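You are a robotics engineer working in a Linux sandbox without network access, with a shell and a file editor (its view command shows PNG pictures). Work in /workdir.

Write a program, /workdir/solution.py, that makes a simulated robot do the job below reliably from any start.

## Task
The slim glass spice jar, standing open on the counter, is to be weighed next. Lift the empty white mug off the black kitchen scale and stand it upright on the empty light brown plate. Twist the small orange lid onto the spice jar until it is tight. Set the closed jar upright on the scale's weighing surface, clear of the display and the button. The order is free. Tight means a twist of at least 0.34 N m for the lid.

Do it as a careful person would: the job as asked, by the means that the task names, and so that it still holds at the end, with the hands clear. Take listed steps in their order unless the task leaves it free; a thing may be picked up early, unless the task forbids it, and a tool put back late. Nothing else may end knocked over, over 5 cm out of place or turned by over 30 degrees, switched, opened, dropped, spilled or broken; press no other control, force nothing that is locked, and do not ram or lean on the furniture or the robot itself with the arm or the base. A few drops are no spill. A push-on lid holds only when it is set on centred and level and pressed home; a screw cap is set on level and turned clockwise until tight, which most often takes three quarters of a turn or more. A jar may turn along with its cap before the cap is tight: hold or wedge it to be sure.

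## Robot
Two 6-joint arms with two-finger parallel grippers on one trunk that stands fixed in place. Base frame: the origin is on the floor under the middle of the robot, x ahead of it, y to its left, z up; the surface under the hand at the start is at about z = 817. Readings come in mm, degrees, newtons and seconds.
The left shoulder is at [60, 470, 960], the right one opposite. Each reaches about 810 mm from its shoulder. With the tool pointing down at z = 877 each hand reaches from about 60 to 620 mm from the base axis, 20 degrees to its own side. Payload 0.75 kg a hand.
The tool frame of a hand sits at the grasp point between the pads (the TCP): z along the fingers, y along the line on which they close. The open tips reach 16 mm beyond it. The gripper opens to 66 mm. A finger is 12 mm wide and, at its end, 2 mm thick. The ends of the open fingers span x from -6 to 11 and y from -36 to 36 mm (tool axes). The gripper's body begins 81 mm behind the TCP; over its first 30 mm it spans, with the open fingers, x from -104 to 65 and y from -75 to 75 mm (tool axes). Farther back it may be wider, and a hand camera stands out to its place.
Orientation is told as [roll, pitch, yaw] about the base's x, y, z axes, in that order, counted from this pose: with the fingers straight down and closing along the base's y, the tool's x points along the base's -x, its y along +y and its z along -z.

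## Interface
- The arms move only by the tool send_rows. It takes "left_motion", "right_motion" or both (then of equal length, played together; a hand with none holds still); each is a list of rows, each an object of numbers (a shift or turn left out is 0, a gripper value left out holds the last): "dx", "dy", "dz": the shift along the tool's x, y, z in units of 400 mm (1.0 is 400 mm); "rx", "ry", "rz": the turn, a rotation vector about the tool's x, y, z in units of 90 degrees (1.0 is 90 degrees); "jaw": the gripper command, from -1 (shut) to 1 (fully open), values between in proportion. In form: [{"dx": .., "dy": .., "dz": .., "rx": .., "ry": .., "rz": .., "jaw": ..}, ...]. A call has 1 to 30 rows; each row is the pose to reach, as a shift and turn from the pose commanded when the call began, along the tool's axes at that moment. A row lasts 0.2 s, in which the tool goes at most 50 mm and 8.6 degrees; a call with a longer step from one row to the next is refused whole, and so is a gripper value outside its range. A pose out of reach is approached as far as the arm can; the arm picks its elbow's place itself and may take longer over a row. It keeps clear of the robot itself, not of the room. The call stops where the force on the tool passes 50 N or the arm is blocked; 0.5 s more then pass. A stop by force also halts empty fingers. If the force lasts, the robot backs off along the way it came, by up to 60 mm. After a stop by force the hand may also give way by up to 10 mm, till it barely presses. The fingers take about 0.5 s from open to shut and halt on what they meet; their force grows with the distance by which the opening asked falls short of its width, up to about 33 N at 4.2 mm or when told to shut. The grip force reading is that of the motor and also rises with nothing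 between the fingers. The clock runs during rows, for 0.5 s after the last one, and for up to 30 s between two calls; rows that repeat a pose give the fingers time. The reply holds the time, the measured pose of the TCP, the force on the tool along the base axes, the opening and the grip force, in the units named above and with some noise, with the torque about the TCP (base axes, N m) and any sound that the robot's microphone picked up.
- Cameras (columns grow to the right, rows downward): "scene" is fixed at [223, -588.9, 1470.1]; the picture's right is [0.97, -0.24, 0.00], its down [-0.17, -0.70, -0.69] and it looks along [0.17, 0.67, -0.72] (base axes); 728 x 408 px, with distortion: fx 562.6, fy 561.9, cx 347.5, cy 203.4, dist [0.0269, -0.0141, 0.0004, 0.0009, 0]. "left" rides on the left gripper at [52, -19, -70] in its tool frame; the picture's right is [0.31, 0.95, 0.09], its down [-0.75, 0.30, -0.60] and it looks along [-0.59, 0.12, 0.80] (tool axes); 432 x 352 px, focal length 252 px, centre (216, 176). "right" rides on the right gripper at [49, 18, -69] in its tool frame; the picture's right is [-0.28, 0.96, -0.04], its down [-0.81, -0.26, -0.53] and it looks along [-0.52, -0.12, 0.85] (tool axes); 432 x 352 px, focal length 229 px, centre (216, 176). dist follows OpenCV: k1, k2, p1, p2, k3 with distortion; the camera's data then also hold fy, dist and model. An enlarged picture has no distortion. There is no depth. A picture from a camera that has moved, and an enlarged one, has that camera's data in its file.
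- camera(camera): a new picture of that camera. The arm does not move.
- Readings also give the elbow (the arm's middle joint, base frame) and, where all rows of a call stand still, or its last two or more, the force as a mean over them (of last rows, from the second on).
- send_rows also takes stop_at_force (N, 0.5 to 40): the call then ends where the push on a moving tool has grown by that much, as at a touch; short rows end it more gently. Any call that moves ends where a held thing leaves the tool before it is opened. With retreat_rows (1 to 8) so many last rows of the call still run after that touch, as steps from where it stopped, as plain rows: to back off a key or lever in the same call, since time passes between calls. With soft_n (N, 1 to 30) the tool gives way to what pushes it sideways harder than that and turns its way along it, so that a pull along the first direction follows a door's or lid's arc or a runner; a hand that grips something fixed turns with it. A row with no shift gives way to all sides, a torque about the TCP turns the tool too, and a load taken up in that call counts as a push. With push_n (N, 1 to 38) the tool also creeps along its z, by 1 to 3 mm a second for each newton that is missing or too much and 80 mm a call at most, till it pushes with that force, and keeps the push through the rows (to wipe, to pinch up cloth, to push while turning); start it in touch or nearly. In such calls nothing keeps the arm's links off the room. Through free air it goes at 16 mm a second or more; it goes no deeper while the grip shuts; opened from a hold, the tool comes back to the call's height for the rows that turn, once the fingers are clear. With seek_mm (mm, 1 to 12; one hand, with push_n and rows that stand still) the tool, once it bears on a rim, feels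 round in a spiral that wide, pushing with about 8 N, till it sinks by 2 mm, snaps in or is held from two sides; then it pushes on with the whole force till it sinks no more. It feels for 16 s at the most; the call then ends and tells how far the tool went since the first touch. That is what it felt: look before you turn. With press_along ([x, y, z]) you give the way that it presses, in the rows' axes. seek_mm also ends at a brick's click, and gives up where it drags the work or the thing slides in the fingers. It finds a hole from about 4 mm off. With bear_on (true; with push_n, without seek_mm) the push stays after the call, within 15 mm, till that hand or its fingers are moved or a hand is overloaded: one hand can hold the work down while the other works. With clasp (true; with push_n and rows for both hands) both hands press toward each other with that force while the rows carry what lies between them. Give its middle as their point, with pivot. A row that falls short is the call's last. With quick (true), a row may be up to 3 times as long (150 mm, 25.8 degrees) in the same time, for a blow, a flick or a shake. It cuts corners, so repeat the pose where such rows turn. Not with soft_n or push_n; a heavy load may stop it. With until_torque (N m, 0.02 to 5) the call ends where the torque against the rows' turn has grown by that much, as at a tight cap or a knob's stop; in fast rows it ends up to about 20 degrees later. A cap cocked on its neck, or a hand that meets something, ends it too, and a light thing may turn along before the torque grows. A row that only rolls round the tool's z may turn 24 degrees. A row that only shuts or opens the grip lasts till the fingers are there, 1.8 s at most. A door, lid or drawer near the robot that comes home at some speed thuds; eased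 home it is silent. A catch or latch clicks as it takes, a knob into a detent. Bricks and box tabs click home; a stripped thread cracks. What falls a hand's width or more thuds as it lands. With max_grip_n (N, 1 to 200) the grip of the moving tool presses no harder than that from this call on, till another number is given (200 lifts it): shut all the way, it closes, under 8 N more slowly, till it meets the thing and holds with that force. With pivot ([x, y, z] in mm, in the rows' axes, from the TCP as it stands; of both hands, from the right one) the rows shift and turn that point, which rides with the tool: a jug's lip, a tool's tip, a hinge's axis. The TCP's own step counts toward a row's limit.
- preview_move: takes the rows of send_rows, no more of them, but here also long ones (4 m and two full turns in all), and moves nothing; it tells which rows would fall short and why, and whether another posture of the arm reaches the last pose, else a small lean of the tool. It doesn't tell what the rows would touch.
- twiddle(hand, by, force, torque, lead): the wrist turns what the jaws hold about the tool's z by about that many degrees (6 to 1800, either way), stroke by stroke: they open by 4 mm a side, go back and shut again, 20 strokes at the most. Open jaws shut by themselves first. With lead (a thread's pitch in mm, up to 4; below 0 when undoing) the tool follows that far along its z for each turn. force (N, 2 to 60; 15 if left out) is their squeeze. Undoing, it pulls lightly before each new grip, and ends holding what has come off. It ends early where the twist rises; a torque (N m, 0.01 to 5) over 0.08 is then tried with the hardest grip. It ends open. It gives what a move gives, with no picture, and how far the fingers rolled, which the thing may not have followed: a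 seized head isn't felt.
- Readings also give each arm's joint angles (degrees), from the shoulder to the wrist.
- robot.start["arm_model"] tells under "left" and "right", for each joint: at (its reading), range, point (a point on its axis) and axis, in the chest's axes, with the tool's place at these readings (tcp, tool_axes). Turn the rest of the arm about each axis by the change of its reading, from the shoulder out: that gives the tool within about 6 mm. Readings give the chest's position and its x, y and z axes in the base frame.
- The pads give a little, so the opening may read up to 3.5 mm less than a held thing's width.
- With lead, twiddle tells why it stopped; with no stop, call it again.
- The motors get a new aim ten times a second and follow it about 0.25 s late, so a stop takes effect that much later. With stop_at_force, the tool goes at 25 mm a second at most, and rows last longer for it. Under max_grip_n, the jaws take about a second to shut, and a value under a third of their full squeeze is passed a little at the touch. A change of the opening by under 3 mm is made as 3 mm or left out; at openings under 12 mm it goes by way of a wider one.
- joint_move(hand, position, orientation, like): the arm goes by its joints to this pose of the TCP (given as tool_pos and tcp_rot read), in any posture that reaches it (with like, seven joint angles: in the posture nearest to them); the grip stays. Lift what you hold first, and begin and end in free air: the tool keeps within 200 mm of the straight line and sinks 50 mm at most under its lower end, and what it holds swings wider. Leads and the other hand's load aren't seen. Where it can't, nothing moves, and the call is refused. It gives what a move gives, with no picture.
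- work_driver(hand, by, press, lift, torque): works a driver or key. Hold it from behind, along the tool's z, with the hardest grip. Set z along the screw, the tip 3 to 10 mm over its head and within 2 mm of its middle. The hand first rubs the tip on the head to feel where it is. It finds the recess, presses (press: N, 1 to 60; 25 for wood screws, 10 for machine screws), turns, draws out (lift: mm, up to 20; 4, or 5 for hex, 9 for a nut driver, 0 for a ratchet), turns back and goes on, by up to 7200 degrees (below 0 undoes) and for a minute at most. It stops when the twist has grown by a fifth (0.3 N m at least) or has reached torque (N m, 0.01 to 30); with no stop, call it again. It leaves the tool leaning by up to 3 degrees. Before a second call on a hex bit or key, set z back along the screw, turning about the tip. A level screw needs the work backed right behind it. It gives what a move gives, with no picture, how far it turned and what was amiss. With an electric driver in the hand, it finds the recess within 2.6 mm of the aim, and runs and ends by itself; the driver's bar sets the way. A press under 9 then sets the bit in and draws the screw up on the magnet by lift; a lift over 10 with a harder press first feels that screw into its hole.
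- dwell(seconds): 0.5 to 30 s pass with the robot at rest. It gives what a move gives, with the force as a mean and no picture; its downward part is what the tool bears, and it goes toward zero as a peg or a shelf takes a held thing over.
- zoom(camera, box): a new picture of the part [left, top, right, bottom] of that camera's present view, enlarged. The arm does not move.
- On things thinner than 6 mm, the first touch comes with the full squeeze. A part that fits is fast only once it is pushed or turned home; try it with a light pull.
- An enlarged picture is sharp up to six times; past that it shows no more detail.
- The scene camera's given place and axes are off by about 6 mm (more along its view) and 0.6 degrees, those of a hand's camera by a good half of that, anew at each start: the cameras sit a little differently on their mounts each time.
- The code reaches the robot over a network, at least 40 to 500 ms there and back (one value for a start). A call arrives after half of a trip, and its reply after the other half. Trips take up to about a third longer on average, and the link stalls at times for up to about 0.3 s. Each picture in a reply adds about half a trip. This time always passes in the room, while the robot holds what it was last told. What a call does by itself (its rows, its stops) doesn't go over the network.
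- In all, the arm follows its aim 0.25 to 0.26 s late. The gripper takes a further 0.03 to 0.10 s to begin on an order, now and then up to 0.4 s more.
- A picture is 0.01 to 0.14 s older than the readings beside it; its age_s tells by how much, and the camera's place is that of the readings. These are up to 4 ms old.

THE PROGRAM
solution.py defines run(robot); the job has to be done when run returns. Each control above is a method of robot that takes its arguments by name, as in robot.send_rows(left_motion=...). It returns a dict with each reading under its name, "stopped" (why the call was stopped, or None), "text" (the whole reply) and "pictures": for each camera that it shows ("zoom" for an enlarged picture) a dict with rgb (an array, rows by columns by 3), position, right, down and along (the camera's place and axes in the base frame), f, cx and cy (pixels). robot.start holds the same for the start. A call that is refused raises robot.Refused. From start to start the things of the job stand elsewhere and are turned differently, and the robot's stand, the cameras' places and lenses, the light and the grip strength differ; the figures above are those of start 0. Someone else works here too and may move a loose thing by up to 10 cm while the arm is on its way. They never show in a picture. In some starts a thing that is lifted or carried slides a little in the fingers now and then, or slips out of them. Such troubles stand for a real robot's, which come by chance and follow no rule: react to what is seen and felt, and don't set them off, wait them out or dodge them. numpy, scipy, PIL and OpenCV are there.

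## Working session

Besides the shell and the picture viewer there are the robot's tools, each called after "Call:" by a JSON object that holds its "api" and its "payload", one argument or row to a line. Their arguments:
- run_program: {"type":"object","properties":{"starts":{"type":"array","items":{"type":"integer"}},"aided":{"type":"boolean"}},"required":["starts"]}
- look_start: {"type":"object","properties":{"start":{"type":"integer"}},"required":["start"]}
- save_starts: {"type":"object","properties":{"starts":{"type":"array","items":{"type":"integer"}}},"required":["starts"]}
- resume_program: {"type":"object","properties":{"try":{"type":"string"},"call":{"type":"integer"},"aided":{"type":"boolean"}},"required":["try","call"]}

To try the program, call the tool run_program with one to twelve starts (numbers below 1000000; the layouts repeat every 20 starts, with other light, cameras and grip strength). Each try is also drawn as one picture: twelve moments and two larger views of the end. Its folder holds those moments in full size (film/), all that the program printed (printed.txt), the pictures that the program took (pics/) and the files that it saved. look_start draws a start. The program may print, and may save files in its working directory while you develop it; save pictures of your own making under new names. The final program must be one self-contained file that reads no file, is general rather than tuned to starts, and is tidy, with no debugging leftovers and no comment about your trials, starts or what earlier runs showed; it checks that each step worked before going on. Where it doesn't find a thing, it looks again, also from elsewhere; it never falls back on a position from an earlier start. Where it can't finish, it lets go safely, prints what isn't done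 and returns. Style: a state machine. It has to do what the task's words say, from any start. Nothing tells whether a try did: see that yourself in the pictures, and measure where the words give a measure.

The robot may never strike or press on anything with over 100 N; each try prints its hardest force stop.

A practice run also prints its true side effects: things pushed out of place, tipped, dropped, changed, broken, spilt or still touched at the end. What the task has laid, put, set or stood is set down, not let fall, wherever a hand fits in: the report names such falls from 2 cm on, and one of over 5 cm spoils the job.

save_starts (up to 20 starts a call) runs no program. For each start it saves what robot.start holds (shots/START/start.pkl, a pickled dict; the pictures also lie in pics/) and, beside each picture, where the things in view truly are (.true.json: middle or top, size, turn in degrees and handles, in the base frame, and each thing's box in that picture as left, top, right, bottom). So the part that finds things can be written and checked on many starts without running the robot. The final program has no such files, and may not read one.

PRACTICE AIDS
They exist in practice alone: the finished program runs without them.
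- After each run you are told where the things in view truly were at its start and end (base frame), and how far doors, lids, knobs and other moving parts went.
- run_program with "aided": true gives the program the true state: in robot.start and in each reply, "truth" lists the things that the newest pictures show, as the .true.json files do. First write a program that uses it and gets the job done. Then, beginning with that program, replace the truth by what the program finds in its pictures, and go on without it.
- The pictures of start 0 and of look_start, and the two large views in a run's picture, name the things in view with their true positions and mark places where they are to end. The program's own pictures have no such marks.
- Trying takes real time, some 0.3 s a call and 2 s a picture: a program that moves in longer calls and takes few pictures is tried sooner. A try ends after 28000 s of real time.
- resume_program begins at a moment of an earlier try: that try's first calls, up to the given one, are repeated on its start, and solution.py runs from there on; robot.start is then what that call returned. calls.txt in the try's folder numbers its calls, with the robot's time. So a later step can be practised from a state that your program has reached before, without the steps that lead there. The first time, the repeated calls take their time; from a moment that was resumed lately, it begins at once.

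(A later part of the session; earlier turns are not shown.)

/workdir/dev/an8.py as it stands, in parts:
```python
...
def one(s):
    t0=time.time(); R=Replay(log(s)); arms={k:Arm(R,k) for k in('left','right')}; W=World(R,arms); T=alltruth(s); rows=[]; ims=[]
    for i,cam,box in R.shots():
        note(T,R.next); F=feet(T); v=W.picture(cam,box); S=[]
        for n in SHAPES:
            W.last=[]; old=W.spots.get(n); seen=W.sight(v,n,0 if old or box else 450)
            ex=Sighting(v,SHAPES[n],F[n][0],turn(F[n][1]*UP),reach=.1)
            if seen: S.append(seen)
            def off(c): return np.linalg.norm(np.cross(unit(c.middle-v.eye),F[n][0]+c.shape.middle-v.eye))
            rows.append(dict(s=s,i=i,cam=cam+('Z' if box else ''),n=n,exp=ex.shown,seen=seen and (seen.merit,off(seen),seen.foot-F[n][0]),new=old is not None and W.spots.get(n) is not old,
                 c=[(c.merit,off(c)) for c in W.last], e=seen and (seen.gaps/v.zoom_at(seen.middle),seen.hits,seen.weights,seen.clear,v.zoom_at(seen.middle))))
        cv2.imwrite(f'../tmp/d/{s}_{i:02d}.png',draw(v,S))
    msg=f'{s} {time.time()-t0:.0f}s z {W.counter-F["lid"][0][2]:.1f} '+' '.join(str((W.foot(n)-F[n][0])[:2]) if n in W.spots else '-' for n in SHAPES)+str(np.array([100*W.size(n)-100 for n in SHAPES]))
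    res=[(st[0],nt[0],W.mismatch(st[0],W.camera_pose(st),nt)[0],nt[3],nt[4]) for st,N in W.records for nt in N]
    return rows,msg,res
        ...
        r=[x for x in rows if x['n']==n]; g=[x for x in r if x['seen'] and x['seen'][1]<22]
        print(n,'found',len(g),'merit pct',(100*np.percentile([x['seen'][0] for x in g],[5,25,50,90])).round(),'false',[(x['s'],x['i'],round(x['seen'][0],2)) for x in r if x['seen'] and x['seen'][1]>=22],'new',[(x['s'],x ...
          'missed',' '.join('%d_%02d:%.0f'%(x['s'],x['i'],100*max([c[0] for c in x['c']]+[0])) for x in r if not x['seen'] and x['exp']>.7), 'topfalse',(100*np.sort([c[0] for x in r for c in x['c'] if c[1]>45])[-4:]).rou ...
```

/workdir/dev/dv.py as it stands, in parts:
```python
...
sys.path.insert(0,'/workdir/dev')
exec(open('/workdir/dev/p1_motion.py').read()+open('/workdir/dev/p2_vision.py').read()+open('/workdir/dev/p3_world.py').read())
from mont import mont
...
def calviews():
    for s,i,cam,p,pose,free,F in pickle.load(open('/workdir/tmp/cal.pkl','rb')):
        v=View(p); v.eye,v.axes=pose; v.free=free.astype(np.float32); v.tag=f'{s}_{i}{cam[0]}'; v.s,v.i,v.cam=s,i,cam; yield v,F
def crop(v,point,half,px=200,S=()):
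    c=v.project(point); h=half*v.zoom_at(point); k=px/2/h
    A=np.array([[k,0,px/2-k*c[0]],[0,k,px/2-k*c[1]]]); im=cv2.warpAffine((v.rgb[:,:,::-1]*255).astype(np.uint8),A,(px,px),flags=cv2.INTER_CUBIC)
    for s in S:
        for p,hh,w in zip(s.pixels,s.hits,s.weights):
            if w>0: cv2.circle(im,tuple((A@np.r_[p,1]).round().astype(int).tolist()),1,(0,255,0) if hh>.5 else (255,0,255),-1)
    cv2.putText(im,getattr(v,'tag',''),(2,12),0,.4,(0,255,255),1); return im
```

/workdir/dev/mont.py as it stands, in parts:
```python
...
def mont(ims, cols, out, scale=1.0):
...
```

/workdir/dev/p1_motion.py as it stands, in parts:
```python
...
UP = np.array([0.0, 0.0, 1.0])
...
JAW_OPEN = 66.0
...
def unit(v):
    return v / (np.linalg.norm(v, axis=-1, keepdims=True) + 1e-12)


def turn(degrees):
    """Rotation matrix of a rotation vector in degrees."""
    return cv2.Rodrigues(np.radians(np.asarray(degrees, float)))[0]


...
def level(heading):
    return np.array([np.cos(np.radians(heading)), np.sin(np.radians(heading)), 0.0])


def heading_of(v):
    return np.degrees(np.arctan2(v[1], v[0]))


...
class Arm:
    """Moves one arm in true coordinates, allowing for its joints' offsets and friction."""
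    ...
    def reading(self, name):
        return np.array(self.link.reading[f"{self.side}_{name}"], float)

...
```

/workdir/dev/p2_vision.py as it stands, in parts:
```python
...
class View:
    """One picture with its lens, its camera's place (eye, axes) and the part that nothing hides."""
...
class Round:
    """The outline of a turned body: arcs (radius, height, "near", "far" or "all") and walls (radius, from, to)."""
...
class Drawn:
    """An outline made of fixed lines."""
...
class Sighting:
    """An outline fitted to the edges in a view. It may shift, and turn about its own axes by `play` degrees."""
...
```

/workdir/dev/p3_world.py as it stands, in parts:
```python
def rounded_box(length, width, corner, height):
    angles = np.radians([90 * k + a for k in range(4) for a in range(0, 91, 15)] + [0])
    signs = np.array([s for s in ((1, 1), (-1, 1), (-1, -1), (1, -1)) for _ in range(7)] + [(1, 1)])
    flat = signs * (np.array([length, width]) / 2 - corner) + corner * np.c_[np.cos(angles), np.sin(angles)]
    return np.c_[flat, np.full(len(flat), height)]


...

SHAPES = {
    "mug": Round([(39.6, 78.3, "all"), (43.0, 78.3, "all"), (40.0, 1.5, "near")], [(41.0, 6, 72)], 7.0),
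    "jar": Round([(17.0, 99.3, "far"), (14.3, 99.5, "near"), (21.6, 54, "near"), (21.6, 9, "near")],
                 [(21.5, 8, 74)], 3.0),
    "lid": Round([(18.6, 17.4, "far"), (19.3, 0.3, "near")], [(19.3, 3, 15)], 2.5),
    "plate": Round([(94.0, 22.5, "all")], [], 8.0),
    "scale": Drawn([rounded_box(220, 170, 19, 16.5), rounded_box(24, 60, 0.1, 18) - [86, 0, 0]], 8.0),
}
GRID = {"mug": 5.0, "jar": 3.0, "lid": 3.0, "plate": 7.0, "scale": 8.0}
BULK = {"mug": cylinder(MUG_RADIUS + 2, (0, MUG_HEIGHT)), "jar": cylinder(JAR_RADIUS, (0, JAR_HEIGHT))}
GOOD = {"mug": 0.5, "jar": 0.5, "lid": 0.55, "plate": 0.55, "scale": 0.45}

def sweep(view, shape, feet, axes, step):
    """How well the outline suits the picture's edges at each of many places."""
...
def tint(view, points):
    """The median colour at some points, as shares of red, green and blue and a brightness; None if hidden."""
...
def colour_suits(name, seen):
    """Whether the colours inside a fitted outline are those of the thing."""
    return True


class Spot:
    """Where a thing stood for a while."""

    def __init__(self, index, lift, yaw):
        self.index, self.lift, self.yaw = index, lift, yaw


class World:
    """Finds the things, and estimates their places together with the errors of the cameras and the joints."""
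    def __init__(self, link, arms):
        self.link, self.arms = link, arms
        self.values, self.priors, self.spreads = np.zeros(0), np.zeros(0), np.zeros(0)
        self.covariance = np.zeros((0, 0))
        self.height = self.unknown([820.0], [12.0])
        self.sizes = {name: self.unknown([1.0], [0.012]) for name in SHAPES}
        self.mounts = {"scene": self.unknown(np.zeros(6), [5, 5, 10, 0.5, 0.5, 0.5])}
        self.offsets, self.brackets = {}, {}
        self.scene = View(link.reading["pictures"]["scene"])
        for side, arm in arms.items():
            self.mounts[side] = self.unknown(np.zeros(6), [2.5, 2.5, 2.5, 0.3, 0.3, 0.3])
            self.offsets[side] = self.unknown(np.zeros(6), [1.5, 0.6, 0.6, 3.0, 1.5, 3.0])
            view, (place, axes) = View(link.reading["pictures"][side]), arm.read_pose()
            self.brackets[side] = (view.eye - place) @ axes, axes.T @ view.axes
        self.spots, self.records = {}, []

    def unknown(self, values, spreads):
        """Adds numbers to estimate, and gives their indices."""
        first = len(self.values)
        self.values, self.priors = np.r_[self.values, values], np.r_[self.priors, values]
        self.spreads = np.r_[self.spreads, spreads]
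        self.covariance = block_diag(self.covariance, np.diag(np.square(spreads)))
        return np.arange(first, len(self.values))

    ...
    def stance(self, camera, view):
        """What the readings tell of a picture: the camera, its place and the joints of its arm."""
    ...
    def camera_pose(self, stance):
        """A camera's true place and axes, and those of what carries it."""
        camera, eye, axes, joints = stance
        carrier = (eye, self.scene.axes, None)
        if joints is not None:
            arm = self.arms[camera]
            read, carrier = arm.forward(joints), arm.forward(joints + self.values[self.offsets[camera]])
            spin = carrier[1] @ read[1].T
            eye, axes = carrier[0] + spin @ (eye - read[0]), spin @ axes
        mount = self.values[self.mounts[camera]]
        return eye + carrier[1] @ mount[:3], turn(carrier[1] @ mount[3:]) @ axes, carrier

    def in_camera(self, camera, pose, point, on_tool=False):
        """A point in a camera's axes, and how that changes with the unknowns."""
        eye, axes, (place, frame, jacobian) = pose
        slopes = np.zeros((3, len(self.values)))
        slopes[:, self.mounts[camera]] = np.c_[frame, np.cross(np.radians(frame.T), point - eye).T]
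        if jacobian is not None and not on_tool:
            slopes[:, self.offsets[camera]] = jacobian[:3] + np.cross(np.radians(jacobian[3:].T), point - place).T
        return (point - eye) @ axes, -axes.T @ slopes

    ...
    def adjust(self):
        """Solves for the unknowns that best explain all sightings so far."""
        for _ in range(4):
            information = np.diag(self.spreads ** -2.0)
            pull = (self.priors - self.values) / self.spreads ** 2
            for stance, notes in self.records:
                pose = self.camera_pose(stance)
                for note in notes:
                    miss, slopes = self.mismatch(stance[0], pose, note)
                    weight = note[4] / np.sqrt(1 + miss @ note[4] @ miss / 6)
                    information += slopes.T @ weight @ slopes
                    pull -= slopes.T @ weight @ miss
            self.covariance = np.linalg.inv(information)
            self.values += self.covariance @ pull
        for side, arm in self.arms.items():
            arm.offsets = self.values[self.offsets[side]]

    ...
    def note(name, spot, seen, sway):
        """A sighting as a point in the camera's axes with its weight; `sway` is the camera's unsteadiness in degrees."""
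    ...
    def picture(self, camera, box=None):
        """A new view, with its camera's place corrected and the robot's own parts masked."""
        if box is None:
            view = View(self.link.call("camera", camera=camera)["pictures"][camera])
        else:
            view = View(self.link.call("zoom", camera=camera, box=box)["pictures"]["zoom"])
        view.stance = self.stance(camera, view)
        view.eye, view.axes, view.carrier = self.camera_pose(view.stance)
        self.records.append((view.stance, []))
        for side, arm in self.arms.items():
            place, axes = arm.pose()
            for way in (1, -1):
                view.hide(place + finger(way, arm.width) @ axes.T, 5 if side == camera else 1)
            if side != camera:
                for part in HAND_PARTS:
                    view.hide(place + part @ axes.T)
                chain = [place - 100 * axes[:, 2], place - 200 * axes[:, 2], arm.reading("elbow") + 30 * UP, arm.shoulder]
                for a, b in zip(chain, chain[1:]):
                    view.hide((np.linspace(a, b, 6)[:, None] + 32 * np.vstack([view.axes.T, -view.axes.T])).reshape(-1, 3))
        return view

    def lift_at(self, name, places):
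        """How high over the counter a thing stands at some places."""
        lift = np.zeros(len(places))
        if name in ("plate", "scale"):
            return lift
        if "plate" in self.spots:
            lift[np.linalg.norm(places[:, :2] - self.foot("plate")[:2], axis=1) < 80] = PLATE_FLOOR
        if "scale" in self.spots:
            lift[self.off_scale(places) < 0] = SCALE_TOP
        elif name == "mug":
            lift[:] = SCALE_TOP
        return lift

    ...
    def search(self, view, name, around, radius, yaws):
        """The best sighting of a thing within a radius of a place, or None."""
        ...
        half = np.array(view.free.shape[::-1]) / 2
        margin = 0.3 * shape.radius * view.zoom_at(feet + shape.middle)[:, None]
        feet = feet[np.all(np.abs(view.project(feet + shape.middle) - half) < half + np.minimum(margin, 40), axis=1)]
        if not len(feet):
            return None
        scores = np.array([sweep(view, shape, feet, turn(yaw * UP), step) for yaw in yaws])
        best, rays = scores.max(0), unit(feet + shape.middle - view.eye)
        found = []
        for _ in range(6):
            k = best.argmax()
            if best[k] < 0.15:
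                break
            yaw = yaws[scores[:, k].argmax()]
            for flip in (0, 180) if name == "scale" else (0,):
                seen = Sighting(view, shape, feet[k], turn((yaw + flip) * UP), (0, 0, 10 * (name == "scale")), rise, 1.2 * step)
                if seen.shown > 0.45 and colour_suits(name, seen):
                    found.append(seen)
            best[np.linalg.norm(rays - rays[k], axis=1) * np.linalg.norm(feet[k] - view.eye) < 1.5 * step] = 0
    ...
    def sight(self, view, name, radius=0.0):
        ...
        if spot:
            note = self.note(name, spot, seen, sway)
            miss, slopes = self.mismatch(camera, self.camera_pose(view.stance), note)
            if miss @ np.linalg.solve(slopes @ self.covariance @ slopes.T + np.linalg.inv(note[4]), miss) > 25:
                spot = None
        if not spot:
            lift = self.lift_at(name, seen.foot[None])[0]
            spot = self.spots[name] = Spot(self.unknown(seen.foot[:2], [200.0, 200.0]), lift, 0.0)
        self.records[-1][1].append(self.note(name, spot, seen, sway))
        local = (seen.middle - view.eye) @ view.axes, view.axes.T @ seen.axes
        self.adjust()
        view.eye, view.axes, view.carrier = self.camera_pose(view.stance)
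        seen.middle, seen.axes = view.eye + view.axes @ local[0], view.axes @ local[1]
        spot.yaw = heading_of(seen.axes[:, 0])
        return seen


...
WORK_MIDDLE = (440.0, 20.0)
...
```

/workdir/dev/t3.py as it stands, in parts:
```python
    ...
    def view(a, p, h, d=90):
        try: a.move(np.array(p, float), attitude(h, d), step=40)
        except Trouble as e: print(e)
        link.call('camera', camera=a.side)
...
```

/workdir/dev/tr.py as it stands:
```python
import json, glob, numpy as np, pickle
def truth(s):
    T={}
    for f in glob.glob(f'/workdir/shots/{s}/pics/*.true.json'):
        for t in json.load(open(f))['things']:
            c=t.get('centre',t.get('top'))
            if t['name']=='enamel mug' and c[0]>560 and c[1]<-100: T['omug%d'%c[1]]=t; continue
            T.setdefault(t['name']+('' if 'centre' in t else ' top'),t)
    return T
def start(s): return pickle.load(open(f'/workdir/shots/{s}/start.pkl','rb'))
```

```bash
cd /workdir/dev && python3 - <<'E'
p='p3_world.py'; s=open(p).read()
a=s.index('SHAPES = {'); b=s.index('GRID =')
s=s[:a]+'''SHAPES = {
    "mug": Round([(41.6, 79.2, "all"), (43.2, 77.4, "near"), (40.5, 4.0, "near")], [(40.8, 8, 72)], 7.0),
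    "jar": Round([(16.7, 99.3, "far"), (14.3, 99.5, "front"), (19.8, 71.7, "near"), (21.5, 57.3, "near"),
                  (21.8, 9.8, "near")], [(21.8, 10, 54), (21.3, 59, 73), (17.2, 90, 97)], 3.5),
    "lid": Round([(18.4, 17.4, "all"), (19.4, 0.3, "near")], [(19.3, 3, 14)], 2.5),
    "plate": Round([(94.0, 22.4, "all")], [], 8.0),
    "scale": Drawn([rounded_box(220, 170, 19, 16.5), rounded_box(24, 60, 0.1, 18) - [86, 0, 0]], 8.0),
}
OPEN_FINGERS = Drawn([np.array(line) * [1, side, 1] for side in (1, -1) for line in (
    [(0, 33, 16), (8.4, 33, 16)], [(-1.1, 33.1, 15), (-7.7, 34.9, -3)], [(9.2, 34.6, 15), (12.1, 44.9, -3)])], 1.5)
'''+s[b:]
s=s.replace('''        carrier = (eye, self.scene.axes, None)
''','''        carrier = (None, None, None)
''').replace("return eye + carrier[1] @ mount[:3], turn(carrier[1] @ mount[3:]) @ axes, carrier","return eye + axes @ mount[:3], axes @ turn(mount[3:]), carrier")
s=s.replace("eye, axes, (place, frame, jacobian) = pose","eye, axes, (place, _, jacobian) = pose").replace("np.c_[frame, np.cross(np.radians(frame.T), point - eye).T]","np.c_[axes, np.cross(np.radians(axes.T), point - eye).T]")
s=s.replace("[2.5, 2.5, 2.5, 0.3, 0.3, 0.3]","[2, 2, 4, 0.3, 0.3, 0.3]").replace("[5, 5, 10, 0.5, 0.5, 0.5]","[4, 4, 10, 0.5, 0.5, 0.5]").replace('''        self.scene = View(link.reading["pictures"]["scene"])
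''','')
s=s.replace('''        self.records.append((view.stance, []))
''','''        self.records.append((view.stance, []))
        if camera in self.arms and self.arms[camera].width > JAW_OPEN - 0.5:
            self.sight_fingers(view)
''')
s=s.replace('''    def lift_at(''','''    def sight_fingers(self, view):
        """Learns how a hand's camera sits from where it shows the open fingers."""
        place, axes, _ = view.carrier
        mount = self.mounts[view.stance[0]][:3]
        spans = np.ceil(3 * np.sqrt(np.diag(self.covariance)[mount]) / [1, 1, 3])
        shifts = np.stack(np.meshgrid(*(np.arange(-n, n + 1) for n in spans)), -1).reshape(-1, 3) * [1, 1, 3]
        places = place + shifts @ view.axes.T
        seen = Sighting(view, OPEN_FINGERS, places[sweep(view, OPEN_FINGERS, places, axes, 1.5).argmax()], axes, reach=2.0)
        if seen.quality > 0.78:
            self.learn(view, self.note("fingers", None, seen, 0.0))

    def learn(self, view, note):
        self.records[-1][1].append(note)
        self.adjust()
        view.eye, view.axes, view.carrier = self.camera_pose(view.stance)

    def lift_at(''')
s=s.replace('''        self.records[-1][1].append(self.note(name, spot, seen, sway))
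        local = (seen.middle - view.eye) @ view.axes, view.axes.T @ seen.axes
        self.adjust()
        view.eye, view.axes, view.carrier = self.camera_pose(view.stance)
''','''        local = (seen.middle - view.eye) @ view.axes, view.axes.T @ seen.axes
        self.learn(view, self.note(name, spot, seen, sway))
''')
s=s.replace('''    """Whether the colours inside a fitted outline are those of the thing."""
    return True
''','''    """Whether the colours inside a fitted outline are those of the thing."""
    facing = heading_of((seen.view.eye - seen.foot) @ seen.axes)
    radii, heights, spread = PATCHES[name]
    patch = [r * level(facing + a) + z * UP for r, z in zip(radii, heights) for a in np.linspace(-spread, spread, 12)]
    seen.tint = tint(seen.view, seen.foot + np.array(patch) @ seen.axes.T)
    if seen.tint is None:
        return False
    red, green, blue, bright = seen.tint
    return {"mug": abs(red - blue) < 0.2 and green > 0.28}.get(name, True)
''').replace('GRID =','''PATCHES = {"mug": ((41, 41, 41), (25, 45, 62), 60), "jar": ((21, 21), (25, 45), 70), "lid": ((7, 13, 19), (18, 18, 9), 90),
           "plate": ((30, 55, 80), (9, 9, 17), 165), "scale": ((50, 60, 70), (18, 18, 18), 165)}
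GRID =''')
s=s.replace('''GOOD = {"mug": 0.5, "jar": 0.5, "lid": 0.55, "plate": 0.55, "scale": 0.45}''','''GOOD = {"mug": 0.45, "jar": 0.47, "lid": 0.55, "plate": 0.45, "scale": 0.45}''')
s=s.replace("        for _ in range(4):\n            information","        for _ in range(6):\n            information").replace('''            self.values += self.covariance @ pull
''','''            step = self.covariance @ pull
            self.values += step
            if np.abs(step).max() < 0.5:
                break
''')
open(p,'w').write(s)
s=open('an8.py').read()
s=s.replace("c=[(c.merit,off(c)) for","c=[(c.merit,off(c),c.tint) for").replace("round(x['seen'][0],2)","int(100*x['seen'][0])").replace("0 if old or box else 450)","0 if box else 120*(n=='mug' and i==19) if old else 450)")
s+='''        t=np.array([c[2] for x in g for c in x['c'] if c[1]<10]); t=np.c_[t,t[:,0]-t[:,2],t[:,0]-t[:,1],t[:,1]-t[:,2]]; print('   tint',(100*t.min(0)).round(),(100*t.max(0)).round())
    res=sum([o[2] for o in O],[])
    for n in list(SHAPES)+['fingers']:
        for sc in(1,0):
            r=[x for x in res if x[1]==n and (x[0]=='scene')==sc]
            if r: print(n,sc,len(r),'chi2',np.percentile([x[2]@x[4]@x[2] for x in r],[50,90,100]),'ang*10',10*np.percentile([np.degrees(np.linalg.norm(np.cross(x[2],x[3]))/(x[3]@x[3])) for x in r],[50,90,100]),'depth%',np.percentile([100*x[2]@x[3]/(x[3]@x[3]) for x in r],[5,50,95]))
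'''
open('an8.py','w').write(s)
E
export OMP_NUM_THREADS=1; time python3 an8.py
```

```text
20 17s z 0.2 [2.7 2.4] [3.7 1.1] [4.7 1.4] [2.  0.9] [3.5 2.4][ 0.3  0.1  0.1  0.7 -0. ]
21 15s z -1.6 [-1.4  1.4] [-1.7  1.6] [-1.1  1.2] [-0.1 -0. ] [1.1 1.6][ 0.   0.1  0.1  0.6 -0.2]
22 13s z -3.4 [-5.3  2.8] [-4.   2.2] [-4.3  3.1] [-5.2  1.9] [-4.7  2.7][ 0.3  0.4  0.3  0.5 -0.2]
23 23s z -2.4 [ 0.7 -1. ] [ 0.3 -1.7] [ 0.6 -2.6] [ 1.1 -2.4] [-0.7 -2.7][ 0.2  0.5 -0.1  0.6 -0.4]
24 16s z -2.1 [-0.4  3.8] [0.8 2.2] [1.5 3.8] [-3.2  4. ] [-0.   4.3][0.4 0.6 0.4 0.9 0. ]
25 19s z -1.5 [3.1 4. ] [4.5 1.4] [4.4 2.4] [1.3 4.2] [3.8 1.2][-0.1  0.1 -0.2  0.5 -0.4]
26 19s z -0.6 [ 3.5 -1.4] [ 2.8 -1.8] [ 2.9 -2.1] [ 2.8 -3. ] [ 4.3 -3.2][-0.1  0.3  0.1  0.  -0.6]
28 16s z -2.3 [-0.1 -1.7] [-1.2 -3.5] [-0.7 -2.9] [-0.6 -2. ] [-2.5 -3. ][ 0.1  0.2  0.1  0.8 -0. ]
29 14s z -0.4 [61.3 14.7] [1.7 1.1] [1.3 2.5] [-4.1  1.4] [-1.1  1.8][ 0.4  0.3  0.2  1.  -0. ]
32 13s z -0.3 [-0.5  5.4] [0.5 4.4] [1.1 6. ] [-2.1  4.5] [-1.1  5.9][0.2 0.3 0.2 0.7 0.2]
34 17s z -0.3 [-1.2  0.4] [-1.4  1.4] [-2.4  0.5] [-0.1  0.4] [0.3 1.3][-0.1 -0.1 -0.2  0.4 -0.7]
35 16s z -1.7 [69.9 12.5] [1.1 2.1] [1.7 1.6] [1.6 1.4] [3.1 2.8][ 0.4  0.5  0.3  0.5 -0.3]
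mug found 119 merit pct [53. 63. 67. 76.] false [] new [] missed 29_32:22 34_05:37 35_25:0 35_32:0 topfalse [31. 31. 31. 47.]
   tint [32. 31. 28. 28. -3. -3. -3.] [ 40.  36.  35. 100.  12.   9.   5.]
jar found 80 merit pct [48. 53. 58. 74.] false [] new [] missed 20_15:39 21_07:39 21_15:29 21_25:42 22_05:34 22_15:40 23_00:27 23_01:0 23_05:42 23_15:24 23_27:41 23_32:30 24_15:34 25_00:36 25_01:0 25_03:0 25_07:41 25_15:31 25_27:38 25_32:37 26_00:47 26_01:0 26_03:0 26_29:40 28_05:47 28_15:39 29_15:28 32_15:25 35_00:46 35_01:0 35_03:0 35_15:32 35_32:45 topfalse [28. 28. 30. 31.]
   tint [33. 27. 17. 32.  0. -1. -2.] [ 51.  36.  33. 100.  34.  20.  15.]
lid found 144 merit pct [60. 73. 80. 86.] false [] new [] missed 20_21:33 21_21:25 22_15:0 23_15:24 23_21:36 24_15:18 25_21:42 28_11:40 28_15:42 29_11:41 29_17:44 32_17:42 34_15:31 35_15:29 35_21:30 topfalse [38. 40. 41. 47.]
   tint [34. 21.  1. 38.  0.  0.  0.] [ 78.  38.  33. 100.  77.  57.  35.]
plate found 85 merit pct [55. 67. 76. 87.] false [] new [] missed  topfalse [20. 22. 25. 26.]
   tint [34. 31. 23. 68.  2. -0.  0.] [ 44.  35.  33. 100.  21.  12.  11.]
scale found 91 merit pct [48. 53. 59. 70.] false [] new [] missed 21_15:41 26_11:45 28_05:39 34_05:37 topfalse [37. 38. 38. 42.]
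   tint [31. 30. 24. 11. -5. -3. -6.] [43. 36. 37. 81. 20. 12. 10.]
mug 1 29 chi2 [ 0.2  0.6 19.1] ang*10 [0.2 0.3 1.9] depth% [-0.8  0.   0.4]
mug 0 90 chi2 [0.4 2.7 5.9] ang*10 [1.2 2.  3.9] depth% [-0.6  0.2  2.3]
jar 1 32 chi2 [0.1 0.4 0.5] ang*10 [0.2 0.3 0.3] depth% [-0.5 -0.1  0.4]
jar 0 48 chi2 [0.2 0.7 1.4] ang*10 [1.  1.7 2.6] depth% [-0.8  0.   1.1]
lid 1 45 chi2 [0.1 0.3 0.5] ang*10 [0.1 0.2 0.3] depth% [-0.8  0.1  0.2]
lid 0 99 chi2 [0.1 0.6 1. ] ang*10 [0.8 1.6 2.1] depth% [-1.  -0.   0.8]
plate 1 26 chi2 [0.3 0.6 0.8] ang*10 [0.2 0.4 0.6] depth% [-0.4  0.   0.4]
plate 0 59 chi2 [ 0.3  2.5 30.2] ang*10 [ 1.1  2.7 11.9] depth% [-0.9  0.   1.3]
scale 1 38 chi2 [0.5 2.1 4.2] ang*10 [0.3 0.7 1.2] depth% [-0.3  0.   0.4]
scale 0 53 chi2 [ 0.6  2.3 18.3] ang*10 [ 1.4  3.3 19.9] depth% [-0.8  0.1  0.8]
fingers 0 133 chi2 [0.  0.1 0.3] ang*10 [0.4 1.  1.5] depth% [-0.3 -0.1  0.2]
real	1m46.758s
user	3m9.100s
sys	0m7.999s
```

```bash
cd /workdir/dev; cat > an13.py <<'E'
from dv import *
from multiprocessing import Pool
cv2.setNumThreads(1)
def one(k):
    out=[]
    for j,(v,F) in enumerate(calviews()):
        if j%2!=k: continue
        class Lk: reading=start(v.s)
        W=World(Lk,{k:Arm(Lk,k) for k in('left','right')}); W.values[0]=F['lid'][0][2]; W.doubt=lambda *a: np.eye(3)*9
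        for n in('scale','plate'): W.spots[n]=Spot(W.unknown(F[n][0][:2],[1,1]),0,F[n][1])
        for n in('jar','lid','mug'):
            W.last=[]; W.search(v,n,np.r_[WORK_MIDDLE,820],450,[0])
            for c in W.last:
                off=np.linalg.norm(np.cross(unit(c.middle-v.eye),F[n][0]+c.shape.middle-v.eye))
                if off>8 and c.merit>.3 and c.merit==max(x.merit for x in W.last): t=v.tag; v.tag+=' %.2f'%c.merit; out.append((n,c.merit,crop(v,c.middle,60,150,[c]))); v.tag=t
    return out
O=sum(Pool(2).map(one,(0,1)),[]); ims=[]
for n,m in(('jar',10),('lid',20),('mug',10)):
    o=sorted([x for x in O if x[0]==n],key=lambda x:-x[1])[:m]; ims+=[x[2] for x in o]+[np.zeros((150,150,3),np.uint8)]*(m-len(o))
mont(ims,10,'../tmp/v.png')
E
export OMP_NUM_THREADS=1; time python3 an13.py
```

```text
real	4m3.578s
user	7m30.455s
sys	0m12.546s
```

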